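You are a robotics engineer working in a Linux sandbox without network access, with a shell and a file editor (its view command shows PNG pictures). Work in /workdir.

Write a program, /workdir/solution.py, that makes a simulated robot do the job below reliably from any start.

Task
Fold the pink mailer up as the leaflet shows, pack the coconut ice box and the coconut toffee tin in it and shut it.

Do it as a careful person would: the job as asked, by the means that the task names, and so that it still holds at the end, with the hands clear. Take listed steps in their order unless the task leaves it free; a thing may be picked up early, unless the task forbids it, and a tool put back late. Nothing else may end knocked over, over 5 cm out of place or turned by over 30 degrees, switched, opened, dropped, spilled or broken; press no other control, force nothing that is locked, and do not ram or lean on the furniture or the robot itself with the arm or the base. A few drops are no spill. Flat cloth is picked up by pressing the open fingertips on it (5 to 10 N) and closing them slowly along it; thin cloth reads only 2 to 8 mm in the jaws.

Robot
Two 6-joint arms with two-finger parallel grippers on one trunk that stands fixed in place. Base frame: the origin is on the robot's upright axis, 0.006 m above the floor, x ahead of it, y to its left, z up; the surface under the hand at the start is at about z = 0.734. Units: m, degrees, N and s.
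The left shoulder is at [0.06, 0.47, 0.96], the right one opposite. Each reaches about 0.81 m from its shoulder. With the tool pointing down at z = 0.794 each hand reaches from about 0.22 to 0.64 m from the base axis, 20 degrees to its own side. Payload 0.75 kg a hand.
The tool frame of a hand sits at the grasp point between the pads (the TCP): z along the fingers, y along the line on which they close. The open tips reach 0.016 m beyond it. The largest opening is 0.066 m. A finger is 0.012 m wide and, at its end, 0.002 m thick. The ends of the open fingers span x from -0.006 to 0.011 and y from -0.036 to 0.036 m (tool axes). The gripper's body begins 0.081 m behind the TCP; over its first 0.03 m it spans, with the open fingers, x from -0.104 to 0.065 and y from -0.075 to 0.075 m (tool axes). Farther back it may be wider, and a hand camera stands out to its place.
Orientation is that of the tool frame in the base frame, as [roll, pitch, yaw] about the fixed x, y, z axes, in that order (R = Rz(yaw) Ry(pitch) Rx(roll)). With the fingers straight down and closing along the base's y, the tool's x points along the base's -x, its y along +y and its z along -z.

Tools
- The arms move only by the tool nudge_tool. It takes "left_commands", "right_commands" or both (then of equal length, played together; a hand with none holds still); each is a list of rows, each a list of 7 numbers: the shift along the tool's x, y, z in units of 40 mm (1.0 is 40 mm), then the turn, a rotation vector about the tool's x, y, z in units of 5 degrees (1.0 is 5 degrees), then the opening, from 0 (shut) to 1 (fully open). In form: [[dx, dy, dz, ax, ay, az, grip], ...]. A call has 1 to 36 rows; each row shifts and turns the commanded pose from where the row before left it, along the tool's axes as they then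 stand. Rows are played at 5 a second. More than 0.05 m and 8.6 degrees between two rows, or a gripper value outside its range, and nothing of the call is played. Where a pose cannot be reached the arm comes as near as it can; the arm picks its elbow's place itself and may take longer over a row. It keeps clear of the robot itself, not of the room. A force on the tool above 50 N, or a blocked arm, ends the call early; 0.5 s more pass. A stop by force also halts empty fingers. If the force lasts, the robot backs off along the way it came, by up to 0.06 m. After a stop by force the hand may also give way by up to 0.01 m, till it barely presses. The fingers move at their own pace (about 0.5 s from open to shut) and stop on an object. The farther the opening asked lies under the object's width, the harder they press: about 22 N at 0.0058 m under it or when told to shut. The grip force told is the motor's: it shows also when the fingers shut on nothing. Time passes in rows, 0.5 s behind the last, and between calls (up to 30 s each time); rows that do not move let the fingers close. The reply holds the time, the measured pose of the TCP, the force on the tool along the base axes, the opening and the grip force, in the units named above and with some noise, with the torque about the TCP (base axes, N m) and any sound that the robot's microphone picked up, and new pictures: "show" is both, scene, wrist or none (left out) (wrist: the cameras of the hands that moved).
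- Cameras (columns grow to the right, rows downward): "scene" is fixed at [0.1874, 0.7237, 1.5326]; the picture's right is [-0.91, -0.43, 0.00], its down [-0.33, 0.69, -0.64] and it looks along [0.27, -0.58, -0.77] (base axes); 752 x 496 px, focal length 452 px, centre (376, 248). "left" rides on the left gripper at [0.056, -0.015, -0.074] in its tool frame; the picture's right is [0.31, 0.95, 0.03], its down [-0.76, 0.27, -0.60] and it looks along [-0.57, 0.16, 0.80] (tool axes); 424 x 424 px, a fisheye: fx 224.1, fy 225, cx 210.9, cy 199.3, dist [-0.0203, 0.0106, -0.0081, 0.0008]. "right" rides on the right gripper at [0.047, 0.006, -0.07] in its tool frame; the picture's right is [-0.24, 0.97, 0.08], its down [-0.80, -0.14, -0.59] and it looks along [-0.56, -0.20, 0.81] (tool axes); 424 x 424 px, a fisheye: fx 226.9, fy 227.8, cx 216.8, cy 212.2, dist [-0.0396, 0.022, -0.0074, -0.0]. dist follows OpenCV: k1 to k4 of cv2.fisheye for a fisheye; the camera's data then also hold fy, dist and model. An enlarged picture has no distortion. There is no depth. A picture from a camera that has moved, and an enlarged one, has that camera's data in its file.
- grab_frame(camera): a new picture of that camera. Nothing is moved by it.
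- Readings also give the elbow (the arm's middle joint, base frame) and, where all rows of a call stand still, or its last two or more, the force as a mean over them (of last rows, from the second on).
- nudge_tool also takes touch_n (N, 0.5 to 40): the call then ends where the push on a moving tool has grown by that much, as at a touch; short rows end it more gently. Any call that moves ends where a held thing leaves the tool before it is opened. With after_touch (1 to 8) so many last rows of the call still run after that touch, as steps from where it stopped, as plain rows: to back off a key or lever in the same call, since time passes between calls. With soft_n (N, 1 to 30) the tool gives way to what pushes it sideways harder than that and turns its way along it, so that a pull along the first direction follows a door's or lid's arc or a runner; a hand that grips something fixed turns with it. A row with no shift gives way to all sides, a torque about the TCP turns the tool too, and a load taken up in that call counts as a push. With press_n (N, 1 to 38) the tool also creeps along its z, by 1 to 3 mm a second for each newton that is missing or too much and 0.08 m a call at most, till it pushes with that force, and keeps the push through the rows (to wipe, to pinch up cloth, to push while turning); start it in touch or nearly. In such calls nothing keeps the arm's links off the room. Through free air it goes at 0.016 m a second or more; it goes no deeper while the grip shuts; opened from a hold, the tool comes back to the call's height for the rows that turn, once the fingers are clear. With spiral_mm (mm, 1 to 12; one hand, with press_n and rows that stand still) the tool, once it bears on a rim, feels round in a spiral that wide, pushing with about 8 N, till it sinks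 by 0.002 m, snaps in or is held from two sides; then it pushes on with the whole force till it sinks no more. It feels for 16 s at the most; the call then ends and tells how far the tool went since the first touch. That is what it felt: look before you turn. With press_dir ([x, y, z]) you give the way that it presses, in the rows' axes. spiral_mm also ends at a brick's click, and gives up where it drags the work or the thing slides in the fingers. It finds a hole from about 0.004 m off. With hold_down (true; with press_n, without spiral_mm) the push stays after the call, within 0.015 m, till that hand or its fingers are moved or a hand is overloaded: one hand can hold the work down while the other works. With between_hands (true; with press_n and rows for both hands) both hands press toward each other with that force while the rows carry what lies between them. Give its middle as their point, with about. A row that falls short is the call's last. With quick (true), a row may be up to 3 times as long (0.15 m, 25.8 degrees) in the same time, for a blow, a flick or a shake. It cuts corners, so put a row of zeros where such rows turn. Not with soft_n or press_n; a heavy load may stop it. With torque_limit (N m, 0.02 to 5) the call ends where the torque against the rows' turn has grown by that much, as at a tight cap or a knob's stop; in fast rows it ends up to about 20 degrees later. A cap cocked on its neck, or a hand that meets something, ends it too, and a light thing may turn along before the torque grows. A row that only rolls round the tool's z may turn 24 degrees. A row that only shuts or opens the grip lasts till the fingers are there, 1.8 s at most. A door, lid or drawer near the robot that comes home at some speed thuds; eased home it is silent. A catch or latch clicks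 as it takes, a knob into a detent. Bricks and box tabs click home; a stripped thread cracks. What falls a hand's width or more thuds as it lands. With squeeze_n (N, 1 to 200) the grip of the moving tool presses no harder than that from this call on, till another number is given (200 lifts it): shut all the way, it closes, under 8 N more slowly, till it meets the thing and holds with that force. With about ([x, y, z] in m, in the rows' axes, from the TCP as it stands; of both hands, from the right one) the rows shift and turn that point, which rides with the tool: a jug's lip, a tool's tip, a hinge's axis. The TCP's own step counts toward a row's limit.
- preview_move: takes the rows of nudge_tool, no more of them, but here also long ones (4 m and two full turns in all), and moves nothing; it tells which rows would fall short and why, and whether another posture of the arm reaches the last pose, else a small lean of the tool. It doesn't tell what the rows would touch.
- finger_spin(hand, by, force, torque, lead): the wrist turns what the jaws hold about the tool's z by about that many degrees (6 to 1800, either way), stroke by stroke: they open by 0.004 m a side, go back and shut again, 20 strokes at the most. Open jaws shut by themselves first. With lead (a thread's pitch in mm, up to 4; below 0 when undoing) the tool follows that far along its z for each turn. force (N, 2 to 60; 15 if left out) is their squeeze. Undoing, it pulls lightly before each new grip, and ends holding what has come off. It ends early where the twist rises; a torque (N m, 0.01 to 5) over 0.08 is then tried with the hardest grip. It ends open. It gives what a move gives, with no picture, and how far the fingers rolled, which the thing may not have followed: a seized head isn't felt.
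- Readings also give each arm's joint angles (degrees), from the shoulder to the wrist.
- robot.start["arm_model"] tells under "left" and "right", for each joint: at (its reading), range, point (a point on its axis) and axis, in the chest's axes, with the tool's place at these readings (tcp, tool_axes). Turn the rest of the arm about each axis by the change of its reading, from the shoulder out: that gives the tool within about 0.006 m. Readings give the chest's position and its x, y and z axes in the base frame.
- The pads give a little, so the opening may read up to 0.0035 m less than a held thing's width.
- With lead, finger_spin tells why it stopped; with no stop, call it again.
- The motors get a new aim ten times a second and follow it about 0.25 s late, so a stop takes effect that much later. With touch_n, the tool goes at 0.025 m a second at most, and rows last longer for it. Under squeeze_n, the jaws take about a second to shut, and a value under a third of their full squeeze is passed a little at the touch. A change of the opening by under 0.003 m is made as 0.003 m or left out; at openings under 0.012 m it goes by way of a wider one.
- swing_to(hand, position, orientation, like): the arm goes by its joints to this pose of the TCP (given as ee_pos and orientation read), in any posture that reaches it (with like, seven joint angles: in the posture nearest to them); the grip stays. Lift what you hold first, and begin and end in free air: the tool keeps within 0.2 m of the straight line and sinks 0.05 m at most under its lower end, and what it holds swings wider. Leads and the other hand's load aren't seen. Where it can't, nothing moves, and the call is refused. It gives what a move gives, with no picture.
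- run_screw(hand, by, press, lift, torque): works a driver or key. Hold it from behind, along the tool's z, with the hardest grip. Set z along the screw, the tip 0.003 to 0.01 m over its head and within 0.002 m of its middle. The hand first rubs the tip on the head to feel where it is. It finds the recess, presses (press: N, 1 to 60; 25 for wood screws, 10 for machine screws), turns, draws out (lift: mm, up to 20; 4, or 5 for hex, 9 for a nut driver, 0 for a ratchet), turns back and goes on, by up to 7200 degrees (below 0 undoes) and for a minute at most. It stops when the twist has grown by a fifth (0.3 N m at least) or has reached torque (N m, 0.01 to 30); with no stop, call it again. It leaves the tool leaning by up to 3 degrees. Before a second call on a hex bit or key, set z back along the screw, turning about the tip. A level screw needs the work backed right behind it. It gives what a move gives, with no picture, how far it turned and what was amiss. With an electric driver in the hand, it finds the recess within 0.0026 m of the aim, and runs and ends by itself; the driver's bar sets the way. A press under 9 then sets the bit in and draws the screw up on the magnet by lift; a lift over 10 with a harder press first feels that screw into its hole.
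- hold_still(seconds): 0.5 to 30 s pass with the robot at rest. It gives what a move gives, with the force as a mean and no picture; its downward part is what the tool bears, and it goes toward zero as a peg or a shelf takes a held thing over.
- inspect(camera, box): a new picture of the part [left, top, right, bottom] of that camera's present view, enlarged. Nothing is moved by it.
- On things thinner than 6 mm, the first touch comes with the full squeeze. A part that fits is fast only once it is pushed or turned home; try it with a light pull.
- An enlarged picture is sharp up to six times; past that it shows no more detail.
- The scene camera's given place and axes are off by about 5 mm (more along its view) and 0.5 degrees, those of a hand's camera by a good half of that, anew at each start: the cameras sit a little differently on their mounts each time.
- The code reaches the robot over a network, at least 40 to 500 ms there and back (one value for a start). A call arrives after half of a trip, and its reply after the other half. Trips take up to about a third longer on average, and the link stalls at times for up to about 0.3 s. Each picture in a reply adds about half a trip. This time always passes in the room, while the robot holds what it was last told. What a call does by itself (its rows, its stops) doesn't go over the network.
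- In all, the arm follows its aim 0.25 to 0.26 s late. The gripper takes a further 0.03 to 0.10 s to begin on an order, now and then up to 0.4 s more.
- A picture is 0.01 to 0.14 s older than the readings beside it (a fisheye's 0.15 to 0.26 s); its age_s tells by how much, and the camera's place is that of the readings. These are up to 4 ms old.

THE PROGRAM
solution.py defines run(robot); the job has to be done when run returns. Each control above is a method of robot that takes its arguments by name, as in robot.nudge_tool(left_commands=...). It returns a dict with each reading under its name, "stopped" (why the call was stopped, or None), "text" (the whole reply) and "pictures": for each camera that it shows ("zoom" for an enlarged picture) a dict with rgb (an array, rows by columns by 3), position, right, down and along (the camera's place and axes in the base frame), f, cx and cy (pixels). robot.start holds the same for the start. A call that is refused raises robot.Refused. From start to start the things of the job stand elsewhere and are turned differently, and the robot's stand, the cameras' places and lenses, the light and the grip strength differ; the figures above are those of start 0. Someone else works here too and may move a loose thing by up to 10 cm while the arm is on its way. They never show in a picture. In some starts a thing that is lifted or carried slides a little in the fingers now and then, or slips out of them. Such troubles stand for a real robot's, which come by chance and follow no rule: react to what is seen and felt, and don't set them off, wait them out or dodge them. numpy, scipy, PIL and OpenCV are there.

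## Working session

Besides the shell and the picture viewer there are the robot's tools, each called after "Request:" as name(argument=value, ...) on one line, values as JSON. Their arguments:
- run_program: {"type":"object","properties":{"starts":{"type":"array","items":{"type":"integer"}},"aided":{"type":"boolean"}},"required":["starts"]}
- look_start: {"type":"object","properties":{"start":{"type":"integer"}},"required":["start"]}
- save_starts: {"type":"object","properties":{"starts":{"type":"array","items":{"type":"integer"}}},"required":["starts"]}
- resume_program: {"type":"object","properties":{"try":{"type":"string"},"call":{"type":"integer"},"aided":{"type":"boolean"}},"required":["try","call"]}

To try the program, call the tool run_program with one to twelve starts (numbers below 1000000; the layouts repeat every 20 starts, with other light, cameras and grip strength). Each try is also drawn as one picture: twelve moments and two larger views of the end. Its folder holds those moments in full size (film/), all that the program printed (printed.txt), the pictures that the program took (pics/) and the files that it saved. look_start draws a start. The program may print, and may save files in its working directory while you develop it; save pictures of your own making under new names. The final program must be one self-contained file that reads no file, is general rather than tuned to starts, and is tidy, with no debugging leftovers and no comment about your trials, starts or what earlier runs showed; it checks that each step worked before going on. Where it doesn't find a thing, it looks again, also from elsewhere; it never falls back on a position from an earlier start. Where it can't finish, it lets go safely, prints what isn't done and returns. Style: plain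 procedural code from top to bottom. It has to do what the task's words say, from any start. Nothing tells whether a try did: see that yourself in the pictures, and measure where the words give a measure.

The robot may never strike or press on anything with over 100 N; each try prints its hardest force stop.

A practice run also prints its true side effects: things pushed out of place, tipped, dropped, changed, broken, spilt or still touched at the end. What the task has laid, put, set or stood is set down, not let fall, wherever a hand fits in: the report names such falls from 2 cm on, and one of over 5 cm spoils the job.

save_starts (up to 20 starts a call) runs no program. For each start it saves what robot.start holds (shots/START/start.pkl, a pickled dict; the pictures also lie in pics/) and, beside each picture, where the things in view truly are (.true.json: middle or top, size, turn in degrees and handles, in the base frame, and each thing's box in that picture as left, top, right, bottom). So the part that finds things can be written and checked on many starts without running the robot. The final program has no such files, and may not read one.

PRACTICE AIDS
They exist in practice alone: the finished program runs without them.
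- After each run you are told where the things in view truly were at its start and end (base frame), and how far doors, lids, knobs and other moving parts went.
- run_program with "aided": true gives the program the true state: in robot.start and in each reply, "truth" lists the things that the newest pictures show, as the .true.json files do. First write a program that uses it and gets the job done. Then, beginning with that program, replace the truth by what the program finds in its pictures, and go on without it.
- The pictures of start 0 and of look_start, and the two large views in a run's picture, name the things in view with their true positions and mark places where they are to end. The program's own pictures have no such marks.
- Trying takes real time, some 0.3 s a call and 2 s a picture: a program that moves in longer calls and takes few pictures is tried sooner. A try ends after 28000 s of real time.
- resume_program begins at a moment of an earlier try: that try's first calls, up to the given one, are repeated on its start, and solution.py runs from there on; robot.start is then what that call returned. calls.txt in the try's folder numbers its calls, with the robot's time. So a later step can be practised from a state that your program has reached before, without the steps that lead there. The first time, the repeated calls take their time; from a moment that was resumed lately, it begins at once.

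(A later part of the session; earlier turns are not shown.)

```bash
cd /workdir; cat src/10_geometry.py src/20_arms.py src/30_mailer.py
```

```text
import re

import cv2
import numpy as np
from scipy.optimize import least_squares
from scipy.spatial.transform import Rotation

# ---------------------------------------------------------------- geometry (mm, degrees)

RAD = np.pi / 180
inv = np.linalg.inv
norm = np.linalg.norm


def sin(a):
    return np.sin(a * RAD)


def cos(a):
    return np.cos(a * RAD)


def unit(v):
    v = np.asarray(v, float)
    return v / np.maximum(norm(v, axis=-1, keepdims=True), 1e-12)


def skew(a):
    return np.array([[0, -a[2], a[1]], [a[2], 0, -a[0]], [-a[1], a[0], 0]])


def rot(axis, angle):
    k = skew(axis)
    return np.eye(3) + sin(angle) * k + (1 - cos(angle)) * k @ k


def rot_z(angle):
    return rot((0, 0, 1), angle)


def pose(p, r=np.eye(3)):
    m = np.eye(4)
    m[:3, :3], m[:3, 3] = r, p
    return m


def offset(x):
    """The pose for a shift x[:3] and a rotation vector x[3:]."""
    return pose(x[:3], rot(unit(x[3:6]), norm(x[3:6])))


def twist(a, b):
    """Shift and rotation vector that lead from pose a to pose b."""
    return np.r_[b[:3, 3] - a[:3, 3], Rotation.from_matrix(b[:3, :3] @ a[:3, :3].T).as_rotvec() / RAD]


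def blend(a, b, share):
    step = twist(a, b) * share
    return pose(a[:3, 3] + step[:3], offset(step)[:3, :3] @ a[:3, :3])


def apply(m, points):
    return np.asarray(points, float) @ m[:3, :3].T + m[:3, 3]


def level_pose(x):
    """The pose for x, y, z and a turn about the upright."""
    return pose(x[:3], rot_z(x[3]))


def heading(m):
    return np.arctan2(m[1, 0], m[0, 0]) / RAD


def squared_up(columns):
    u, _, vt = np.linalg.svd(np.column_stack(columns))
    return u @ vt


def lean(toward, tilt, jaws):
    """Tool axes: the jaws close along azimuth `jaws`, then the wrist leans toward azimuth `toward`."""
    down = rot_z(jaws - 90) @ np.diag([-1.0, 1, -1])
    return rot((-sin(toward), cos(toward), 0), tilt) @ down


# ---------------------------------------------------------------- the arms

HANDS = ('left', 'right')
TIP = 16.0          # the fingertips lie this far beyond the TCP
JAW = 66.0          # widest opening
PARK = np.array([5.0, -18, 105, 0, 80, 5])
FRICTION = np.array([0.19, 0.54, 0.39, 0.18, 0.26, 0.21])     # lag of each joint behind its aim
FRICTION_PER_LOAD = np.array([0, 0.075, 0, 0, 0, 0])
SAG_PER_LOAD = np.array([0, -0.175, -0.10, -0.54, -0.2, 0])
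GIVE = np.array([0.35, 0.21, 0.22, 0.3, 0.2, 2.7])           # degrees per N m
DECK = np.array([180, 833])                                  # front edge and top of the robot's own deck
HAND_BALLS = np.array([(-86, 0, -115, 35), (0, 52, -92, 31), (0, -52, -92, 31), (50, -4, -76, 24), (0, 50, -50, 22),
                       (0, -50, -50, 22), (0, 0, -140, 40), (0, 0, -200, 45)])  # the hand's bulk: centres, radii
FINGER = ((0, 4, 3), (45, 20, 24), (66, 22, 42), (85, 22, 46))  # behind its tip: half its width, its thickness

arms = {}
world = {}


def check(condition, trouble):
    if not condition:
        raise RuntimeError(trouble)


def make_arm(start, hand):
    m, six = start['arm_model'][hand], [0, 1, 3, 4, 5, 6]
    chest = 1000 * np.array(start['chest position'])
    return dict(at=np.array(m['at'])[six], limits=np.array(m['range'])[six],
                point=1000 * np.array(m['point'])[six] + chest, axis=unit(np.array(m['axis'])[six]),
                tool=pose(1000 * np.array(m['tcp']) + chest, squared_up(m['tool_axes'])),
                zero=np.zeros(6), mount=np.zeros(6), way=np.zeros(6), gap=JAW, hold=None)


def forward(arm, q):
    """Tool pose, Jacobian and joint places for the joint angles q."""
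    r, t = np.eye(3), np.zeros(3)
    points, axes = np.zeros((6, 3)), np.zeros((6, 3))
    for i in range(6):
        points[i], axes[i] = r @ arm['point'][i] + t, r @ arm['axis'][i]
        r = r @ rot(arm['axis'][i], q[i] - arm['at'][i])
        t = points[i] - r @ arm['point'][i]
    tool = pose(t, r) @ arm['tool']
    return tool, np.vstack([np.cross(axes, tool[:3, 3] - points).T * RAD, axes.T]), points


def inverse(arm, goal, q):
    """Joint angles near q for the tool pose; the fingertips' place counts more than their lean."""
    low, high = arm['limits'][:, 0] + arm['zero'] + 4, arm['limits'][:, 1] + arm['zero'] - 4
    low[2] = 22
    q, weight = np.clip(q, low, high), np.array([1, 1, 1, 0.3, 0.3, 0.3])
    reach = pose((0, 0, TIP))
    for _ in range(25):
        tool, jac, _ = forward(arm, q)
        miss = twist(tool @ reach, goal @ reach)
        jac[:3] -= skew(tool[:3, 2] * TIP) @ jac[3:] * RAD
        jac *= weight[:, None]
        for _ in range(2):
            step = np.linalg.solve(jac.T @ jac + 0.002 * np.eye(6), jac.T @ (miss * weight))
            jac[:, ((q <= low) & (step < 0)) | ((q >= high) & (step > 0))] = 0
        if np.abs(step).max() < 0.01:
            break
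        q = np.clip(q + step * min(1, 20 / np.abs(step).max()), low, high)
    return q, miss


def gravity_load(arm, q):
    tool, jac, p = forward(arm, q)
    masses = ((0.3 * p[1] + 0.7 * p[2], 7.7, 1), (0.4 * p[2] + 0.6 * p[4], 7.3, 2),
              (0.45 * tool[:3, 3] + 0.55 * p[4], 9.3, 4))
    return sum(weight / 1000 * (np.cross(at - p, (0, 0, -1)) * jac[3:].T).sum(1) * (np.arange(6) <= last)
               for at, weight, last in masses)


def lag(arm, q, way):
    """How far the aim has to lead each joint to keep it moving that way."""
    load = gravity_load(arm, q)
    return way * (FRICTION + FRICTION_PER_LOAD * np.abs(load)) + SAG_PER_LOAD * load


def read_pose(reply, hand):
    return pose(1000 * np.array(reply[hand + '_ee_pos']),
                Rotation.from_euler('xyz', reply[hand + '_orientation'], degrees=True).as_matrix())


def take_readings(reply):
    world['reply'] = reply
    world['clicks'] = world.get('clicks', 0) + reply['text'].count('click')
    for hand, arm in arms.items():
        q = np.delete(reply[hand + '_joint angles'], 2)
        tool, jac, _ = forward(arm, q)
        arm['read_tool'] = read_pose(reply, hand)
        q += np.linalg.solve(jac.T @ jac + 4 * np.eye(6), jac.T @ twist(tool, arm['read_tool']))
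        arm['read'] = q
        arm['width'] = 1000 * reply[hand + '_gripper_width']


def true_joints(arm):
    return arm['read'] + arm['zero']


def true_tool(hand):
    return forward(arms[hand], true_joints(arms[hand]))[0]


def swing_aim(hand, aim, like):
    arm, angles = arms[hand], Rotation.from_matrix(aim[:3, :3]).as_euler('xyz', degrees=True)
    take_readings(world['robot'].swing_to(hand=hand, position=(aim[:3, 3] / 1000).tolist(),
                                          orientation=angles.tolist(), like=np.insert(like, 2, 0).tolist()))
    arm['aim'] = aim
    if world['reply']['stopped']:
        arm.update(aim=arm['read_tool'], q=true_joints(arm))
        check('left the tool' in world['reply']['text'], f'the {hand} arm was stopped in a swing')


def swing(hand, q, splits=2):
    """Swing to a posture, in parts if the arc is too wide; this also makes the robot's aim known."""
    arm = arms[hand]
    read = q - arm['zero']
    way = np.clip((read - arm['read']) / 0.5, -1, 1)
    try:
        swing_aim(hand, forward(arm, read + lag(arm, read, way))[0], read)
    except world['robot'].Refused as refusal:
        if not splits:
            raise RuntimeError(f'the {hand} arm cannot swing there: {refusal}')
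        swing(hand, (true_joints(arm) + q) / 2, splits - 1)
        swing(hand, q, splits - 1)
    arm.update(q=q, way=way)


def wait(seconds):
    take_readings(world['robot'].hold_still(seconds=seconds))


def row_between(a, b, gap):
    step = twist(np.eye(4), inv(a) @ b)
    return [*(step[:3] / 40).tolist(), *(step[3:] / 5).tolist(), float(np.clip(gap / JAW, 0, 1))]


def play(paths, **options):
    """Run the hands together through lists of (true joint angles, jaw gap), one entry a row."""
    plan = []
    state = {hand: {key: arms[hand][key] for key in ('q', 'way', 'aim', 'gap')} for hand in paths}
    for i in range(max(len(path) for path in paths.values())):
        before, state, parts = state, {}, 1
        for hand, path in paths.items():
            arm, old = arms[hand], before[hand]
            q, gap = path[min(i, len(path) - 1)]
            way = np.clip(old['way'] + (q - old['q']) / 0.04, -1, 1)
            read = q - arm['zero']
            aim = forward(arm, read + lag(arm, read, way))[0]
            state[hand] = dict(q=q, way=way, aim=aim, gap=gap)
            step = twist(old['aim'], aim)
            parts = max(parts, int(norm(step[:3]) / 49) + 1, int(norm(step[3:]) / 8.5) + 1)
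        for k in range(1, parts):
            plan.append({hand: dict(state[hand], aim=blend(before[hand]['aim'], state[hand]['aim'], k / parts))
                         for hand in paths})
        plan.append(state)
    while plan:
        chunk = plan[:36 if len(plan) > 72 or len(plan) <= 36 else len(plan) // 2]
        rows = {}
        for hand in paths:
            aims = [arms[hand]['aim']] + [state[hand]['aim'] for state in chunk]
            rows[hand + '_commands'] = [row_between(a, b, state[hand]['gap'])
                                        for a, b, state in zip(aims, aims[1:], chunk)]
        reply = world['robot'].nudge_tool(**rows, **options)
        take_readings(reply)
        let_go = re.search(r'stopped in row (\d+).*left the tool', reply['text'])
        shortfalls = [max(2000 * float(metres), float(degrees))
                      for metres, degrees in re.findall(r'short by ([\d.]+) m and ([\d.]+) degrees', reply['text'])]
        if let_go:
            chunk = chunk[:int(let_go.group(1))]
        for hand in paths:
            arms[hand].update(chunk[-1][hand])
        if let_go or not reply['stopped'] and 0 < max(shortfalls, default=0) < 7:
            for hand in paths:
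                swing_aim(hand, arms[hand]['aim'], arms[hand]['read'])
        elif reply['stopped'] or 'hand out of reach' in reply['text']:
            for hand in paths:
                swing(hand, true_joints(arms[hand]))
            raise RuntimeError('an arm was stopped on its way')
        plan = plan[len(chunk):]


# ---------------------------------------------------------------- the mailer
# Its frame lies under the middle of its floor: u runs toward the lid, v to the left, z up.

BOARD = 3.0
ROUGH_TABLE = 738.0         # the table's height to within a centimetre or two; the cameras find it exactly
TRAY_RIM, TRAY_FLOOR, SWEET_HEIGHT = 12.0, 3.5, 19.0
SIDES = {'left': 1, 'right': -1}
OTHER = {'left': 'right', 'right': 'left'}
ENDS = {'back': 1, 'front': -1}
SWEETS = ('ice box', 'toffee tin')


def mirrored(half):
    return half + [(u, -v) for u, v in half[::-1]]


def make_panels():
    """name: (parent, point on the crease, axis of the fold, clockwise outline on the flat blank)"""
    panels = {
        'floor': (None, (0, 0), (1, 0), mirrored([(-56.5, 83.3), (56.5, 83.3)])),
        'front': ('floor', (-56.5, 0), (0, 1),
                  mirrored([(-109.5, 2), (-112.5, 7.5), (-120, 11), (-120, 80), (-56.5, 80)])),
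        'back': ('floor', (56.5, 0), (0, -1), mirrored([(56.5, 80), (119.7, 80)])),
        'lid': ('back', (119.7, 0), (0, -1), mirrored([(119.7, 72.5), (229.7, 72.5)])),
        'tuck': ('lid', (229.7, 0), (0, -1),
                 mirrored([(229.7, 67.5), (268, 67.5), (277, 64.5), (283.5, 58), (286.5, 49)]))}
    ear = [(59.5, 80), (59.5, 129), (64, 132.5), (102, 132.5), (116, 107), (118, 80)]
    inner = [(19, 214.3), (22, 217.7), (37.5, 217.7), (40.5, 214.3), (51.5, 214.3), (53.5, 153.3)]
    wing = [(121.5, 72.5), (127, 88), (137, 102), (151, 115), (168.5, 126.5), (203.5, 126.5), (222.5, 72.5)]
    for side, s in SIDES.items():
        for name, parent, crease, outline in (
                ('front ear', 'front', 80, [(-u, v) for u, v in ear[::-1]]),
                ('back ear', 'back', 80, ear),
                ('outer', 'floor', 83.3,
                 [(-56.5, 83.3), (-57.8, 90), (-57.8, 146.5), (57.8, 146.5), (57.8, 90), (56.5, 83.3)]),
                ('top', side + ' outer', 146.5, [(-54, 146.5), (-54, 153.3), (54, 153.3), (54, 146.5)]),
                ('inner', side + ' top', 153.3, [(-u, v) for u, v in inner[::-1]] + inner),
                ('wing', 'lid', 72.5, wing)):
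            panels[side + ' ' + name] = (parent, (0, s * crease), (s, 0), [(u, s * v) for u, v in outline][::s])
    return panels


PANELS = make_panels()


def panel_poses(folds):
    """For each panel, the pose that takes it from the flat blank to where these folds put it."""
    poses = {}
    for name, (parent, point, axis, _) in PANELS.items():
        r, pivot = rot((*axis, 0), folds.get(name, 0)), np.array([*point, BOARD / 2])
        poses[name] = poses.get(parent, np.eye(4)) @ pose(pivot - r @ pivot, r)
    return poses


def in_pieces(corners, step):
    """A closed outline as short pieces: (pieces, two ends, xyz)."""
    ends = np.vstack([np.linspace(a, b, int(norm(b - a) / step) + 1, endpoint=False)
                      for a, b in zip(np.array(corners), np.roll(corners, -1, 0))])
    ends = np.c_[ends, np.zeros(len(ends))]
    return np.stack([ends, np.roll(ends, -1, 0)], 1)


RIMS = [in_pieces(panel[3], 6) for panel in PANELS.values()]
RIM, RIM_PANEL = np.vstack(RIMS), np.repeat(np.arange(len(RIMS)), [len(rim) for rim in RIMS])


def folded(folds, pieces=RIM, panels=RIM_PANEL):
    """Where these folds put pieces of the flat blank."""
    poses = np.array(list(panel_poses(folds).values()))[panels]
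    return pieces @ poses[:, :3, :3].transpose(0, 2, 1) + poses[:, None, :3, 3]
```

```bash
cd /workdir; cat src/40_vision.py src/50_moves.py
```

```text
# ---------------------------------------------------------------- pictures

def told_camera(picture):
    return pose(1000 * np.array(picture['position']), squared_up([picture[k] for k in ('right', 'down', 'along')]))


def project(picture, points):
    """Pixels of points given in the camera's axes."""
    centre = [picture['cx'], picture['cy']]
    if 'dist' not in picture:
        return points[..., :2] / np.maximum(points[..., 2:], 1) * picture['f'] + centre
    r = norm(points[..., :2], axis=-1, keepdims=True) + 1e-9
    angle = np.arctan2(r, points[..., 2:])
    bent = angle * np.polyval([*picture['dist'][::-1], 1], np.minimum(angle, 1.3) ** 2)
    return points[..., :2] / r * bent * [picture['f'], picture['fy']] + centre


def seen(picture, points):
    return project(picture, apply(inv(picture['pose']), points))


def sample(image, pixels):
    return cv2.remap(image, np.float32(pixels[..., 0]), np.float32(pixels[..., 1]), cv2.INTER_LINEAR)


def develop(picture, camera, gap, pink_level):
    """Add maps of the things' colours and their votes: +1 for that colour, -1 for another, 0 where unseen."""
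    smooth = cv2.GaussianBlur(picture['rgb'].astype(np.float32), (0, 0), 0.8)
    red, green, blue = np.log(smooth + 8).transpose(2, 0, 1)
    clear = np.zeros(red.shape, np.uint8)
    cv2.fillConvexPoly(clear, cv2.convexHull(cv2.findNonZero(np.uint8(cv2.blur(smooth.max(2), (5, 5)) > 14))), 1)
    for s in (1, -1):
        finger = np.array([(3 + k * half, s * (gap / 2 + out), TIP - back) for back, half, thick in FINGER
                           for k in (1, -1) for out in (0, thick)])
        finger = np.vstack([np.linspace(corner, finger, 4).reshape(-1, 3) for corner in finger])
        cv2.fillConvexPoly(clear, cv2.convexHull(np.int32(project(picture, apply(inv(camera), finger)))), 0)
    clear = np.float32(cv2.erode(clear, np.ones((7, 7))))
    light = smooth.max(2) / np.percentile(smooth.max(2), 75)
    pink = 0.6 * red + blue - 1.6 * green
    level = np.percentile(pink[light * clear > 0.4], 97) if pink_level is None else pink_level
    pale = np.minimum(green, blue)
    maps = dict(pink=pink - level + 0.14, teal=(green - red - np.abs(blue - green) / 2 - 0.25) / 2.5,
                pale=(pale - np.percentile(pale, 99.8) + 0.4) / 5, dark=-np.log(light + 0.55) / 3)
    votes = {name: np.float32(np.clip(image / 0.06, -1, 1) * clear) for name, image in maps.items()}
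    open_view = np.float32(clear * ((light > 0.33) | (cv2.blur(votes['pink'], (5, 5)) > 0)))
    votes['pink'] *= open_view
    picture.update(maps={name: np.float32(image) for name, image in maps.items()}, votes=votes, pink_level=level,
                   light=np.float32(light), usable=dict(pink=open_view, teal=clear, pale=clear, dark=clear))


def hand_picture(hand):
    """A picture from a hand's camera, with that camera's true pose."""
    arm = arms[hand]
    wait(0.5)
    picture = world['robot'].grab_frame(camera=hand)['pictures'][hand]
    camera = arm['camera'] @ offset(arm['mount'])
    picture['pose'] = true_tool(hand) @ camera
    develop(picture, camera, arm['width'], arm['pink_level'])
    return picture


def search(picture, colour, frame, pieces, reach, turns, step):
    """The level pose round `frame` at which an outline parts this colour best from the rest."""
    pieces = pieces[::len(pieces) // 90 + 1]
    points, eye = pieces.mean(1), apply(inv(frame), picture['pose'][:3, 3])
    outward = 0.8 * step * unit(np.cross(pieces[:, 1] - pieces[:, 0], points - eye) * (1, 1, 0))
    probes, signs = np.vstack([points - outward, points + outward]), np.repeat((1, -1), len(points))
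    steps = step * np.arange(-(reach // step), reach // step + 1)
    shifts, options = np.stack(np.meshgrid(steps, steps, 0), -1).reshape(-1, 3), []
    for turn in turns:
        turned = frame @ level_pose((0, 0, 0, turn))
        votes = sample(picture['votes'][colour], seen(picture, apply(turned, probes) + shifts[:, None]))
        score = (votes * signs).mean(1) - 0.03 * norm(shifts, axis=1) / reach - 1e-4 * abs(turn)
        options.append((score.max(), pose(shifts[score.argmax()]) @ turned))
    return max(options, key=lambda option: option[0])[1]


def on_screen(picture, pieces):
    """The middles of an outline's pieces in the picture, and their outward normals."""
    ends = seen(picture, pieces)
    return ends.mean(1), unit(ends[:, 1] - ends[:, 0])[:, ::-1] * (1, -1)


def colour_edges(picture, colour, pixels, normals, reach):
    """Along each normal, where the colour ends: the distances, and which of them were found."""
    steps = np.arange(-reach - 3, reach + 3.01, 0.5)
    lines = pixels[:, None] + steps[None, :, None] * normals[:, None]
    kernel = np.r_[-6:7] * np.exp(-np.r_[-6:7] ** 2 / 12)
    values = sample(picture['maps'][colour], lines)
    drop = -cv2.filter2D(values, -1, kernel[None] / kernel[7:].sum())[:, 6:-6]
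    fair = (sample(picture['usable'][colour], lines[:, 12:]) > 0.9) & (values[:, :-12] > -0.04)
    i, best = np.arange(len(pixels)), np.argmax(drop * fair, 1)
    k = np.clip(best, 1, drop.shape[1] - 2)
    before, peak, after = drop[i, k - 1], drop[i, k], drop[i, k + 1]
    found = (peak > 0.07) & fair[i, k] & (k == best) & (peak >= before) & (peak >= after)
    light = sample(picture['light'], lines) + 0.05
    glare = 0.8 * np.log(light[i, k + 12] / light[i, k])        # blur moves a change of colour to the darker side
    return steps[6:-6][k] + 0.25 * (before - after) / np.minimum(before + after - 2 * peak, -1e-6) + glare, found


def fit_outline(picture, colour, outline, spread, reaches):
    """Vary a shape within `spread` until its outline lies on the colour's edges.

    outline(x) picks the pieces that show at x and gives a function for their places. The result is x,
    the fit's normal matrix, the number of pieces that lie on an edge and their share of those in view.
    """
    x, free = np.zeros(len(spread)), np.eye(len(spread))[np.flatnonzero(spread)]
    for reach in reaches:
        pieces = outline(x)
        pixels, normals = on_screen(picture, pieces(x))
        if len(pixels) < 15:
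            return x, None, 0, 0
        distance, found = colour_edges(picture, colour, pixels, normals, reach)
        edges, usual = pixels + distance[:, None] * normals, max(reach / 6, 0.7)

        def misfit(y):
            across = ((on_screen(picture, pieces(y @ free))[0] - edges) * normals).sum(1)[found] / usual
            return np.r_[usual * np.sign(across) * np.sqrt(np.log1p(across ** 2)), y / (free @ spread)]

        fit = least_squares(misfit, free @ x, x_scale=free @ spread, max_nfev=15, ftol=1e-3)
        x = fit.x @ free
    count = (np.abs(fit.fun[:found.sum()]) < 0.85).sum()
    in_view = sample(picture['usable'][colour], (pixels + 3 * normals)[None]) > 0.9
    return x, fit.jac.T @ fit.jac, count, count / max(in_view.sum(), 1)


def silhouette(picture, mailer, folds, zoom):
    """The mailer's mask in a picture, and the rims of the faces that it shows, clockwise as seen."""
    eye = apply(inv(mailer), picture['pose'][:3, 3])
    inside = np.array([(eye - m[:3, 3]) @ m[:3, 2] > BOARD / 2 for m in panel_poses(folds).values()])
    rims = np.where(inside[RIM_PANEL, None, None], RIM + (0, 0, BOARD), RIM[:, ::-1] + (0, 0, 0.7))
    corners = np.int32(16 * zoom * seen(picture, apply(mailer, folded(folds, rims)[:, 0])))
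    mask = np.zeros(zoom * np.array(picture['rgb'].shape[:2]), np.uint8)
    for panel in range(len(PANELS)):
        cv2.fillPoly(mask, [corners[RIM_PANEL == panel]], 1, shift=4)
    return mask, rims


def mailer_outline(picture, mailer, folds):
    """The pieces of the blank that make the mailer's outline in a picture, and their panels."""
    mask, rims = silhouette(picture, mailer, folds, 3)
    pixels, normals = on_screen(picture, apply(mailer, folded(folds, rims)))
    across = sample(mask, 3 * (pixels[:, None] + np.array([[-2.5], [0.7], [2], [4]]) * normals[:, None]))
    outer = (across == (1, 0, 0, 0)).all(1)
    return rims[outer], RIM_PANEL[outer]


def search_mailer(picture, mailer, folds, reach, turns, height=70):
    pieces = folded(folds, *mailer_outline(picture, mailer, folds))
    pieces = pieces[pieces[:, 0, 2] < height]
    return search(picture, 'pink', mailer, pieces, reach, turns, 7) if len(pieces) > 15 else mailer


def search_fold(picture, mailer, folds, panel):
    """The angle of a panel that explains the picture best; the expected one where that does not tell."""
    def score(angle):
        mask = silhouette(picture, mailer, {**folds, panel: angle}, 1)[0]
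        return (picture['votes']['pink'] * mask).sum() - 1.5 * abs(angle - folds.get(panel, 0))

    return max([folds.get(panel, 0), *range(0, 131, 5 if panel in ('back', 'lid') else 10)], key=score)


def fit_mailer(picture, mailer, folds, spread, slack, reaches):
    """Fit the mailer's pose within `spread` and its folds within `slack`; then as fit_outline."""
    def state(x):
        changes = dict(zip(slack, x[6:]))
        return mailer @ offset(x), {name: folds.get(name, 0) + changes.get(name, 0) for name in PANELS}

    def outline(x):
        pieces = mailer_outline(picture, *state(x))
        return lambda y: apply(state(y)[0], folded(state(y)[1], *pieces))

    x, *quality = fit_outline(picture, 'pink', outline, np.r_[spread, list(slack.values())], reaches)
    return (*state(x), *quality)


def track_mailer(picture, mailer, folds, loose):
    """The mailer's pose and folds in a picture, how many pieces of its outline bear them out, and their share."""
    fits, loose = [], [*loose] if folds.get('left outer') else ['back', *loose]
    for height in (70, 300):
        found, angles = search_mailer(picture, mailer, folds, 125, range(-20, 21, 5), height), dict(folds)
        for panel in loose * min(len(loose), 2):
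            angles[panel] = search_fold(picture, found, angles, panel)
        slack = {name: 15 if 'ear' in name else 5 if name in loose or folds.get(name) else 1.5
                 for name in list(PANELS)[1:]}
        found, angles, _, count, share = fit_mailer(picture, found, angles, (50, 50, 0, 1, 1, 30), slack, (12, 8, 5, 3))
        fits.append((level_pose((*found[:3, 3], heading(found))), angles, count, share))
        if share > 0.85:
            break
    return max(fits, key=lambda fit: fit[2] * fit[3])


def rounded(length, width, radius):
    """The clockwise outline of a rectangle with round corners."""
    return in_pieces([np.array(corner) * (length / 2 - radius, width / 2 - radius) + (radius * cos(a), radius * sin(a))
                      for k, corner in enumerate(((1, 1), (1, -1), (-1, -1), (-1, 1)))
                      for a in (np.arange(85, 0, -10) if radius else np.zeros(1)) - 90 * k], 5)


# colour, outline of the top, how far that colour runs down the sides, usual width, turns that look different
SHAPES = {'ice box': ('teal', rounded(90, 48, 0), 19, 48, range(0, 180, 9)),
          'toffee tin': ('pale', rounded(51, 51, 25.5), 0, 55.5, [0]),
          'tray': ('dark', rounded(200, 150, 18), 5, 150, range(0, 180, 9))}


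def find_thing(picture, name, near, reach):
    """Look for a sweet or the tray, with its top at the height of `near` and within `reach` of it."""
    colour, top, depth, width, turns = SHAPES[name]
    frame = search(picture, colour, pose(near), top - (0, 0, depth / 2), reach, turns, 5 + width // 25)

    def sized(pieces, x):
        return apply(frame @ offset(x), pieces * (1 + x[6] + x[7], 1 + x[6], 1))

    def outline(x):
        eye = apply(inv(frame @ offset(x)), picture['pose'][:3, 3])
        side_shows = np.cross(top[:, 1] - top[:, 0], eye - top[:, 0])[:, 2] > 0
        return lambda y: sized(top - side_shows[:, None, None] * (0, 0, depth), y)

    oblong = len(turns) > 1
    x, _, count, share = fit_outline(picture, colour, outline, np.array([20, 20, 0, 0, 0, 20 * oblong, 0.1, 0.1 * oblong]),
                                     (12, 8, 5, 3))
    if count < 0.55 * len(top) or share < 0.65 or np.abs(x[6:]).max() > 0.18:
        return None
    return dict(top=apply(frame, x[:3]), turn=heading(frame @ offset(x)), width=width * (1 + x[6]),
                outline=sized(top[:, 0], x), shown=count / len(top))


# ---------------------------------------------------------------- moves in the mailer's frame

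def at(point, axes, gap=0.0, finger=0):
    """A waypoint: the tips' middle, or the inner edge of one fingertip (+1, -1), at a point of the mailer."""
    return pose(np.asarray(point, float) - axes @ (3, finger * gap / 2, TIP), axes), gap


def shifted(waypoint, u=0.0, v=0.0, z=0.0):
    return pose((u, v, z)) @ waypoint[0], waypoint[1]


def opened(waypoint, gap):
    return waypoint[0], gap


def on(panel, point, folds):
    return apply(panel_poses(folds)[panel], point)


def carried(waypoint, panel, folds):
    """A waypoint on the flat blank, taken along by a panel."""
    return panel_poses(folds)[panel] @ waypoint[0], waypoint[1]


def sided(side, waypoint):
    """A waypoint on the mailer's left, mirrored if it is meant for the right."""
    flip = np.diag([1, SIDES[side], 1, 1])
    return flip @ waypoint[0] @ flip, waypoint[1]


def ended(end, waypoint):
    """A waypoint at the mailer's back, mirrored if it is meant for the front."""
    return np.diag([ENDS[end], 1, 1, 1]) @ waypoint[0] @ np.diag([1, ENDS[end], 1, 1]), waypoint[1]


def here(hand):
    """The waypoint that the hand was last sent to."""
    return inv(world['mailer']) @ forward(arms[hand], arms[hand]['q'])[0], arms[hand]['gap']


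def distance_to(goal):
    """How far the mailer is from a pose; a degree counts as 3 mm."""
    return norm(twist(world['mailer'], goal) * (1, 1, 1, 3, 3, 3))


def missed(hand, waypoint):
    """How far the fingertips are from a waypoint."""
    return apply(inv(world['mailer']) @ true_tool(hand), (3, 0, TIP)) - apply(waypoint[0], (3, 0, TIP))


def posture(hand, waypoint, flipped=False):
    """Joint angles for a waypoint, with the elbow up and the wrist bent the usual or the other way."""
    arm, goal = arms[hand], world['mailer'] @ waypoint[0]
    tool, _, p = forward(arm, np.zeros(6))
    wrist = apply(goal @ inv(tool), p[4]) - p[1]
    upper, fore = p[2] - p[1], norm(p[4] - p[2])
    span = min(norm(wrist), norm(upper) + fore - 1)
    bend = np.arccos(span / (norm(upper) + fore)) / RAD
    crank = np.arctan2(upper[0], upper[2]) / RAD
    way = np.sign(arm['axis'][0, 2])
    q = np.array([way * np.arctan2(wrist[1], wrist[0]) / RAD, np.arccos(unit(wrist)[2]) / RAD - bend - crank,
                  2 * bend + crank, 0, 0, 0])
    turn = Rotation.from_matrix(forward(arm, q)[0][:3, :3].T @ goal[:3, :3])
    q[3:] = turn.as_euler('ZYZ', degrees=True) * (way, 1, way)
    if flipped:
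        q[3:] = q[3] % 360 - 180, -q[4], q[5] % 360 - 180
    return inverse(arm, goal, q)


def line_path(hand, waypoints, step, turn=6.0, start=None):
    """Rows along straight lines of the fingertips through the waypoints."""
    arm, reach = arms[hand], pose((0, 0, TIP))
    q, gap = start or (arm['q'], arm['gap'])
    last, rows = forward(arm, q)[0] @ reach, []
    for tool, end_gap in waypoints:
        there = world['mailer'] @ tool @ reach
        way = twist(last, there)
        n = int(max(norm(way[:3]) / step, norm(way[3:]) / turn, abs(end_gap - gap) / 22) - 1e-3) + 1
        for k in range(1, n + 1):
            new = inverse(arm, blend(last, there, k / n) @ inv(reach), q)[0]
            parts = int(np.abs(new - q).max() / 11) + 1
            rows += [(q + (new - q) * j / parts, gap + (end_gap - gap) * k / n) for j in range(1, parts + 1)]
            q = new
        last, gap = there, end_gap
    return rows


def awkwardness(arm, q, obstacles):
    """How near a posture comes to a straight wrist, where the arm loses its way, to the deck or to obstacles."""
    tool, _, p = forward(arm, q)
    centres = np.vstack([apply(tool, HAND_BALLS[:, :3]), p[4] + np.outer((0.2, 0.4), p[2] - p[4])])
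    space = norm(np.maximum(centres[:, ::2] - DECK, 0), axis=1)
    if len(obstacles):
        space = np.minimum(space, norm(centres[:, None] - obstacles, axis=2).min(1))
    return max(16 - abs(q[4]), 0) + max(12 - (space - [*HAND_BALLS[:, 3], 40, 40]).min(), 0)


def best_posture(hand, waypoints, obstacles=()):
    """The posture for the first waypoint from which the arm follows the others best, and how badly it does."""
    arm, options = arms[hand], []
    for flipped in (False, True):
        first, miss = posture(hand, waypoints[0], flipped)
        q, worst = first, norm(miss) + awkwardness(arm, first, obstacles)
        for waypoint in waypoints[1:]:
            rows = line_path(hand, [waypoint], 30, 15, (q, waypoint[1]))
            q = rows[-1][0]
            worst = max(worst, norm(twist(forward(arm, q)[0], world['mailer'] @ waypoint[0])),
                        *[awkwardness(arm, row[0], obstacles) for row in rows])
        options.append((worst + 0.002 * np.abs(first - arm['q']).sum() + 0.3 * flipped, first, worst))
    return min(options, key=lambda option: option[0])[1:]


def approach(hand, *waypoints):
    """Swing to the first waypoint; the wrist is turned over well away from the work."""
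    arm = arms[hand]
    q = best_posture(hand, waypoints)[0]
    if q[4] * arm['q'][4] < 0 or np.abs(q - arm['q'])[3:].max() > 110:
        swing(hand, np.r_[PARK[:3], arm['q'][3:]])
        swing(hand, np.r_[PARK[:3], q[3:]])
    swing(hand, q)


def move(hand, *waypoints, step=15.0, **options):
    play({hand: line_path(hand, waypoints, step)}, **options)


def go_and_open(hand, waypoint):
    approach(hand, waypoint)
    if arms[hand]['gap'] < JAW:
        play({hand: [(arms[hand]['q'], JAW)] * 2})


def park(hand):
    swing(hand, np.r_[PARK[:3], arms[hand]['q'][3:]])
    swing(hand, PARK)


def withdraw(hand):
    """Let go of whatever the hand touches and take it out of the way."""
    arm = arms[hand]
    arm['hold'] = None
    tool = inv(world['mailer']) @ true_tool(hand)
    if tool[2, 3] < 260:
        free = shifted((tool, min(arm['width'] + 10, JAW)), z=3)
        back = shifted(free, *(-65 * tool[:3, 2]))
        for waypoint in (free, back, shifted(back, z=np.clip(230 - back[0][2, 3], 0, 130))):
            try:
                move(hand, waypoint, waypoint, step=10, squeeze_n=200)
            except RuntimeError:
                continue
    park(hand)


def pressing(hand, force, gap, rows=4):
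    """Rows that build up a force (N, the mailer's axes) on what the fingers touch."""
    arm = arms[hand]
    q = true_joints(arm)
    torque = forward(arm, q)[1][:3].T @ world['mailer'][:3, :3] @ force / RAD / 1000
    return [(q + GIVE * torque * k / rows, gap) for k in range(1, rows + 1)]
```

```bash
cd /workdir; cat src/55_look.py src/60_fold.py
```

```text
# ---------------------------------------------------------------- looking

SPOTS = np.array([(400, 180), (480, 0), (330, 330), (400, -180)])     # where a hand looks for things; y to its side
VIEWS = np.array([[-20, 0, 110, 45, 30, 70], [-20, 15, 125, 80, 35, 140], [-10, 45, 45, 45, 85, 115],
                  [15, 50, 45, -30, 85, 95], [15, 40, 45, -40, 100, -45], [15, 5, 120, -60, 30, -90],
                  [-15, 50, 40, 40, 90, -125], [-15, 20, 105, 50, 85, -20]], float)
FROM_ABOVE = at((-60, 135, 180), lean(135, 27, 45), JAW)
FROM_FRONT = at((-70, 60, 195), lean(170, 27, 80), JAW)
FROM_SIDE = at((-50, 135, 165), lean(145, 44, 55), JAW)


def spots(hand):
    return [np.array([x, y * SIDES[hand], world['mailer'][2, 3]]) for x, y in SPOTS]


def survey(hand, point):
    """A picture from high above a point of the table."""
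    away = arms[hand]['point'][0] - point
    toward = np.arctan2(away[1], away[0]) / RAD
    axes = lean(toward, np.clip((norm(away[:2]) - 370) / 9, 0, 38), toward - 90)
    view = inv(world['mailer']) @ pose(point + 270 * axes[:, 2] / axes[2, 2], axes), JAW
    go_and_open(hand, view)
    return hand_picture(hand)


def solve_calibration():
    """Joint zeros and camera mounts that make all views agree on where the blank lies; gives what is left over."""
    spread = np.array([1.3, 0.5, 0.6, 3.2, 1.2, 3, 2, 2, 3.5, 0.25, 0.25, 0.25])

    def misfit(x):
        out = []
        for k, arm in enumerate(arms.values()):
            y = x[12 * k:12 * k + 12]
            out.append(y / spread)
            for view in arm['views']:
                camera = forward(arm, view['read'] + y[:6])[0] @ arm['camera'] @ offset(y[6:12])
                out.append(view['weight'] @ twist(np.eye(4), inv(camera) @ level_pose(x[24:]) @ inv(view['blank'])))
        return np.hstack(out)

    x = np.hstack([np.r_[arm['zero'], arm['mount']] for arm in arms.values()]
                  + [world['mailer'][:3, 3], heading(world['mailer'])])
    fit = least_squares(misfit, x, method='lm', xtol=1e-5, ftol=1e-4)
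    for k, arm in enumerate(arms.values()):
        set_calibration(arm, fit.x[12 * k:12 * k + 12])
    world['mailer'] = level_pose(fit.x[24:])
    return fit.fun.std()


def set_calibration(arm, values):
    arm.update(q=arm['q'] + values[:6] - arm['zero'], zero=values[:6], mount=values[6:])


def add_view(hand, picture, guess, reach, turns):
    """Add a view of the flat blank to the calibration, if the blank is found in it."""
    arm = arms[hand]
    blank = search_mailer(picture, guess, {}, reach, turns)
    blank, _, normal_matrix, count, share = fit_mailer(picture, blank, {}, (40, 40, 40, 9, 9, 9), {}, (20, 12, 8, 5, 4))
    if count < 100 or share < 0.6:
        return False
    blank = inv(picture['pose']) @ blank
    turn = blank[:3, :3]
    to_camera = np.block([[turn, skew(blank[:3, 3]) @ turn * RAD], [0 * turn, turn]])
    doubt = to_camera @ inv(normal_matrix) @ to_camera.T + np.diag([0.3, 0.3, 0.3, 0.08, 0.08, 0.08]) ** 2
    arm['views'].append(dict(read=arm['read'], blank=blank, weight=np.linalg.cholesky(inv(doubt)).T,
                             pink_level=picture['pink_level']))
    solve_calibration()
    return True


def find_blank():
    for hand in HANDS:
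        for spot in spots(hand):
            if add_view(hand, survey(hand, spot), pose(spot), 250, range(-180, 180, 6)):
                return
        park(hand)
    raise RuntimeError('the flat mailer is not to be seen')


def calibrate():
    """Find the flat mailer, and from many views of it how far each joint is from its reading."""
    for arm in arms.values():
        arm.update(views=[], pink_level=None)
        set_calibration(arm, np.zeros(12))
    world['mailer'] = pose((0, 0, ROUGH_TABLE))
    find_blank()
    for hand in sorted(HANDS, key=lambda hand: not arms[hand]['views']):
        arm = arms[hand]
        if not arm['views']:
            add_view(hand, survey(hand, world['mailer'][:3, 3]), world['mailer'], 70, range(-15, 16, 5))
        middle = apply(world['mailer'], (60, 0, 0)) - arm['point'][0]
        waist = min(np.arctan2(abs(middle[1]), middle[0]) / RAD, 54)
        for view in VIEWS:
            swing(hand, view + (waist, 0, 0, 0, 0, 0))
            add_view(hand, hand_picture(hand), world['mailer'], 50, range(-15, 16, 5))
        swing(hand, PARK)
        check(len(arm['views']) >= 6, f'the {hand} camera saw too little of the mailer')
        arm['pink_level'] = np.median([view['pink_level'] for view in arm['views']])
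    check(solve_calibration() < 1.8, 'the views of the mailer disagree')


def locate(name):
    """Find the tray or a sweet: first where it was last seen, then all over the table."""
    known = [world[thing]['top'] for thing in (name, 'tray') if thing in world]
    for spot in known + spots('right'):
        spot = np.r_[spot[:2], world['mailer'][2, 3] + (TRAY_RIM if name == 'tray' else TRAY_FLOOR + SWEET_HEIGHT)]
        thing = find_thing(survey('right', spot), name, spot, 220)
        if thing and thing['shown'] < 0.85:
            thing = find_thing(survey('right', thing['top']), name, thing['top'], 60)
        if thing:
            world[name] = thing
            return
    raise RuntimeError(f'the {name} is not to be seen')


def look(hand, *loose, view=FROM_ABOVE):
    """Measure where the mailer lies and give its folds; `loose` panels may be far from where they are expected."""
    for attempt in range(5):
        go_and_open(hand, sided(hand, shifted(view, z=20 * attempt)))
        mailer, folds, count, share = track_mailer(hand_picture(hand), world['mailer'], world['folds'], loose)
        if count > 60 and share > (0.6 if attempt else 0.75):
            moved, world['mailer'] = distance_to(mailer), mailer
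            if moved < 45:
                return folds
        else:
            loose = [name for name in list(PANELS)[1:] if OTHER[hand] not in name]
    raise RuntimeError('the mailer does not look as expected')


def glance(hand):
    """Correct the mailer's place by what a hand's camera sees from where it is; tells whether it saw enough."""
    picture, expected, folds = hand_picture(hand), world['mailer'], world['folds']
    fits = [fit_mailer(picture, guess, folds, (6, 6, 0, 0, 0, 3), dict.fromkeys(folds, 5), (20, 14, 9, 6, 4))
            for guess in (expected, search_mailer(picture, expected, folds, 28, range(-12, 13, 3)))]
    mailer, _, _, count, share = max(fits, key=lambda fit: fit[3] * fit[4] - 0.1 * distance_to(fit[0]))
    if count > 25 and share > 0.5:
        world['mailer'] = mailer
    return world['mailer'] is mailer


# ---------------------------------------------------------------- moving the mailer

def mailer_at(x, y, turn):
    return level_pose((x, y, world['mailer'][2, 3], turn))


def outside(name, points):
    """How far points are outside the rectangle round a thing, seen from above."""
    frame = inv(level_pose((*world[name]['top'], world[name]['turn'])))
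    return (np.abs(apply(frame, points)) - apply(frame, world[name]['outline']).max(0))[..., :2].max(-1)


def free_place(x, y, turn, least_x):
    """The pose nearest to this one that the mailer can slide to without meeting the tray."""
    rim = folded(world['folds'])[:, 0]
    rim, options = rim[rim[:, 2] < 30], []
    for dx in np.linspace(0, least_x - x, 4):
        for dy in range(0, 137, 8):
            goal = mailer_at(x + dx, y + dy, turn)
            way = [blend(world['mailer'], goal, share) for share in (0.4, 0.7, 1)]
            space = min(outside('tray', apply(m, rim)).min() for m in way)
            options.append((np.hypot(2 * dx, dy) + 30 * max(6 - space, 0), goal))
    return min(options, key=lambda option: option[0])[1]


def route_to(goal, waypoint, parts=4):
    """The way of a hand that holds the mailer at this waypoint and slides it to the goal."""
    return [(inv(world['mailer']) @ blend(world['mailer'], goal, k / parts) @ waypoint[0], waypoint[1])
            for k in range(1, parts + 1)]


def carry(goal, *hands):
    parts = int(distance_to(goal) / 8) + 1
    play({hand: [line_path(hand, [waypoint], 40)[-1] for waypoint in route_to(goal, here(hand), parts)]
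          for hand in hands})
    world['mailer'] = goal


def slot_grip(way, tilt, aside=0.0, gap=58.0, z=0.0):
    """A corner of each fingertip in one of the floor's two left slots."""
    return at((0, 77.3 - 4 * way + aside, 2.2 + z), lean(90 * way, tilt, 180), gap)


def shift_blank(goal, aside):
    options = [(way, tilt) for tilt in (35, 42) for way in (1, -1)]
    way, tilt = min(options, key=lambda option: round(best_posture(
        'left', [slot_grip(*option, z=50), slot_grip(*option), *route_to(goal, slot_grip(*option))])[1]))
    grip = slot_grip(way, tilt, aside)
    approach('left', shifted(grip, z=50), grip, *route_to(goal, grip))
    move('left', shifted(grip, z=12))
    move('left', shifted(grip, z=1), step=3)
    rows = pressing('left', (0, 0, -3), grip[1], 2)
    play({'left': rows + [(rows[-1][0], gap) for gap in (52, 46, 40, 29, 29)]})
    move('left', shifted(opened(grip, 29), z=6), step=2)
    if arms['left']['width'] > 32:
        carry(goal, 'left')
    move('left', shifted(opened(grip, 50), z=6), shifted(opened(grip, 50), z=6), shifted(grip, z=50))


# ---------------------------------------------------------------- folding

def pin(z):
    turn = max(5 - heading(world['mailer']), 0)
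    return at((0, -140, BOARD + z), lean(turn - 90, 33, turn + 180), 56)


def pin_blank():
    """The right hand presses the right outer wall on the table."""
    approach('right', shifted(pin(90), v=-40), pin(0))
    move('right', pin(16), step=25)
    move('right', pin(0), step=4)
    play({'right': pressing('right', (0, 0, -9), 56)})


def unpin_blank():
    move('right', pin(2), pin(20), step=6)
    move('right', opened(shifted(pin(90), v=-80), JAW), step=25)


def ear_edge(end, angle, depth):
    point = on('left back ear', (82 * ENDS[end], 132.5 - depth, 0), {'left back ear': angle})
    return at(point, lean(90, 15, 90), JAW, 1)


def ear_grip(end, wall, ear, gap=0.0, v=106):
    flat = at((86, v, BOARD / 2), lean(64, 90, 64), gap)
    return ended(end, carried(flat, 'left back ear', {'back': wall, 'left back ear': ear}))


def lift_ear(end, depth):
    """A fingertip feels for the table, presses on the ear's cut edge and drags it upright."""
    start = ear_edge(end, 0, -7)
    approach('left', shifted(start, v=50, z=80), start, ear_edge(end, 90, 0))
    move('left', shifted(start, z=12), step=25)
    move('left', shifted(start, z=-4), step=3)
    table = missed('left', start)[2]
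    move('left', shifted(start, z=table + 0.8), shifted(ear_edge(end, 0, depth), z=table + 0.8), step=3)
    move('left', *[ear_edge(end, angle, depth - angle / 30) for angle in range(10, 91, 10)], step=4)
    move('left', ear_edge(end, 70, -10), ear_edge(end, 45, -25), ear_edge(end, 45, -70), step=20)


def wall_flip(end):
    return [ear_grip(end, wall, np.interp(wall, (0, 40, 90, 125, 152), (55, 40, 0, -18, -41)))
            for wall in range(0, 161, 10)]


def grip_ear(end, wall, ear, *then):
    before = ear_grip(end, wall, ear, 44, 150)
    approach('left', shifted(before, v=50, z=50), before, *then)
    move('left', before, ear_grip(end, wall, ear, 44), ear_grip(end, wall, ear))
    check(arms['left']['width'] > 1, 'the ear is not in the jaws')


def raise_wall(end, wall, ear):
    """Take the wall by its ear and fold it far enough over for it to spring back upright."""
    over = wall_flip(end)
    rest = over[int(max(wall + 5, 0) // 10):]
    grip_ear(end, wall, ear + 5, *rest[::3])
    move('left', *rest, step=6)
    wait(12)
    move('left', *over[:8:-1], step=6)
    check(arms['left']['width'] > 1, 'the ear slipped out of the jaws')


def release_ear(end):
    out = ear_grip(end, 90, 0, 30, 170)
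    move('left', ear_grip(end, 90, 0, 30), out, opened(shifted(out, v=20, z=60), JAW), step=20)


def wall_grip(side, gap=0.0, back=0.0):
    axes = lean(90, 30, 180)
    return sided(side, at((-56.5, 38, 45) - back * axes[:, 2], axes, gap))


def grip_front_wall(side):
    approach(side, shifted(wall_grip(side, 50, 90), v=40 * SIDES[side]), wall_grip(side))
    move(side, wall_grip(side, 50, 35), step=25)
    move(side, wall_grip(side, 50), wall_grip(side), step=10)


def release_front_wall(side):
    move(side, wall_grip(side, 30), wall_grip(side, 30, 40), shifted(wall_grip(side, JAW, 90), v=60 * SIDES[side]),
         step=25)


def ear_push(side, end, angle):
    """One fingertip on the outside of a standing ear; at the front the other finger backs the wall."""
    ear = 'left ' + end + ' ear'
    if end == 'back':
        u = np.interp(angle, (-10, 70, 168), (85, 99, 86))      # rising, it keeps the ear's corner off the floor
        return sided(side, at(on(ear, (u, 118, -3), {end: 88, ear: angle}), lean(110, 57, -70)))
    point = on(ear, (-83, 120, 0), {end: 90, ear: angle})
    behind = np.interp(angle, (100, 135), (73, 58.5))
    return sided(side, at(point, lean(90, 55, 0), max(behind + point[0], 0), 1))


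def fold_ear(side, end, angle):
    sweep = [ear_push(side, end, a) for a in np.linspace(-30, angle, 12)]
    start, out = shifted(sweep[0], u=28 * ENDS[end]), 70 * SIDES[side]
    approach(side, shifted(start, v=out, z=30), *sweep[::4])
    move(side, start, step=25)
    move(side, *sweep, step=7)
    wait(5)
    short = norm(missed(side, sweep[-1]))
    move(side, *sweep[:7:-1], shifted(sweep[8], u=8 * ENDS[end], v=out, z=50), step=12)
    check(short < 14, 'the ear jammed')


def square_back_wall(side):
    """Folding its ears leans the back wall outward; a push behind the lid's wing stands it up again."""
    push, out = sided(side, at((72, 105, 120), lean(110, 57, -70))), 50 * SIDES[side]
    behind = shifted(push, u=88, z=-12)
    approach(side, shifted(push, u=-30, v=out), shifted(behind, v=out), behind, push)
    move(side, shifted(behind, v=out), behind, step=25)
    move(side, push, push, push, push, step=8)
    move(side, shifted(push, u=12), shifted(push, u=12, v=out), shifted(push, u=-50, v=1.4 * out), step=20)


def tilted(side, waypoint, angle):
    """A waypoint taken along as this side of the mailer is tipped up."""
    s = SIDES[side]
    return pose((0, -214 * s, 0), rot((s, 0, 0), angle)) @ pose((0, 214 * s, 0)) @ waypoint[0], waypoint[1]


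def side_axes(outward, forward):
    return rot((0, -1, 0), forward) @ lean(90, outward, 90)


def side_edge(side, angle):
    edge = on('left inner', (0, 214.3, 0), {'left outer': angle})
    return sided(side, at(edge + (0, 1, -np.interp(angle, (65, 90), (26, 19))), side_axes(24, 0)))


def side_push(side, roll, radius, outward, forward):
    """One fingertip on the inner wall, the other finger behind the outer wall."""
    top = min(0.8 * roll, 90)
    point = on('left inner', (0, 153.3 + radius, 0), {'left outer': 90, 'left top': top, 'left inner': roll - top})
    across, up = 86.5 - point[1], 65 - point[2]
    gap = across / cos(outward) if outward > 0 else across * cos(outward) - min(up, 25) * sin(outward)
    return sided(side, at(point, side_axes(outward, forward), gap, -1))


def side_roll(side):
    return [side_push(side, *key) for key in ((115, 50, 10, 22), (135, 54, 0, 26), (148, 57, -8, 26),
                                              (157, 57, -11, 26))]


def side_pinch(side, v, z, outward, gap=0.0):
    return sided(side, at((0, v, z), side_axes(outward, 26), gap))


def raise_side(side, goal):
    """The other hand tips the mailer, so that a finger gets under the walls; they are to be rolled at `goal`."""
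    other, s = OTHER[side], SIDES[side]
    rise = [side_edge(side, angle) for angle in (40, 52, 65, 78, 90)]
    later = [route_to(goal, waypoint)[-1] for waypoint in (rise[-1], *side_roll(side))]
    approach(side, shifted(rise[0], v=60 * s, z=30), *rise, *later)
    move(other, tilted(side, wall_grip(other), 11), step=6)
    move(side, shifted(rise[0], v=35 * s, z=-14), shifted(rise[0], v=22 * s, z=-14))
    play({other: line_path(other, [wall_grip(other)], 3.4), side: line_path(side, rise[:1], 2.6)})
    move(side, *rise[1:], step=8)


def bend_side(side):
    """Push the upright inner wall over until it lies level."""
    move(side, side_push(side, 30, 44, 22, 6), opened(side_push(side, 60, 46, 19, 12), JAW),
         opened(side_push(side, 90, 47, 16, 18), JAW), step=6)


def regain_side(side):
    """Gather a side that has sprung half open: one finger stands it upright, then the other comes down on it."""
    upright = sided(side, at((0, 84, 52), side_axes(36, 14), 60, 1))
    behind = shifted(upright, v=66 * SIDES[side], z=-14)
    approach(side, shifted(behind, z=70), behind, upright, *side_roll(side))
    move(side, behind)
    move(side, upright, side_push(side, 95, 32, 20, 18), step=6)


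def roll_side(side):
    """Roll the inner wall over the ears and down, and draw its tabs into the floor's slots."""
    roll, clicks = side_roll(side), world['clicks']
    move(side, opened(roll[0], 62), *roll[1:], step=4)
    for _ in range(4):
        high = np.clip(missed(side, roll[3])[2], 0, 9)
        home = side_pinch(side, 82, 16 + high, -11)
        move(side, shifted(roll[3], z=high), home, step=4)
        if arms[side]['width'] < 15:
            break
        move(side, roll[3], roll[2], roll[2], roll[3], step=4)      # the tabs stick on the floor: hold it deeper
    wring = [side_pinch(side, *key) for key in ((80.5, 22, 0), (83, 19, -10), (87.5, 15, -18))]
    for _ in range(4):
        if world['clicks'] > clicks or not 6 < arms[side]['width'] < 25:
            break
        move(side, opened(here(side), arms[side]['width'] + 5), opened(wring[0], 15), wring[0], wring[0])
        move(side, *wring[1:], wring[2])            # the turning jaws draw the inner wall down
    out = opened(home, 35)
    move(side, opened(home, 22), out, shifted(out, u=-25, v=-8 * SIDES[side], z=80), step=12)


def seat_side(side):
    top = sided(side, at((0, 78, 67), lean(180, 22, 0)))
    move(side, shifted(top, u=-25, v=20 * SIDES[side], z=35), shifted(top, z=10))
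    move(side, top, step=3)
    play({side: pressing(side, (0, 0, -29), 0, 6)})
    move(side, top, shifted(top, z=20), shifted(top, u=-30, v=100 * SIDES[side], z=60))
```

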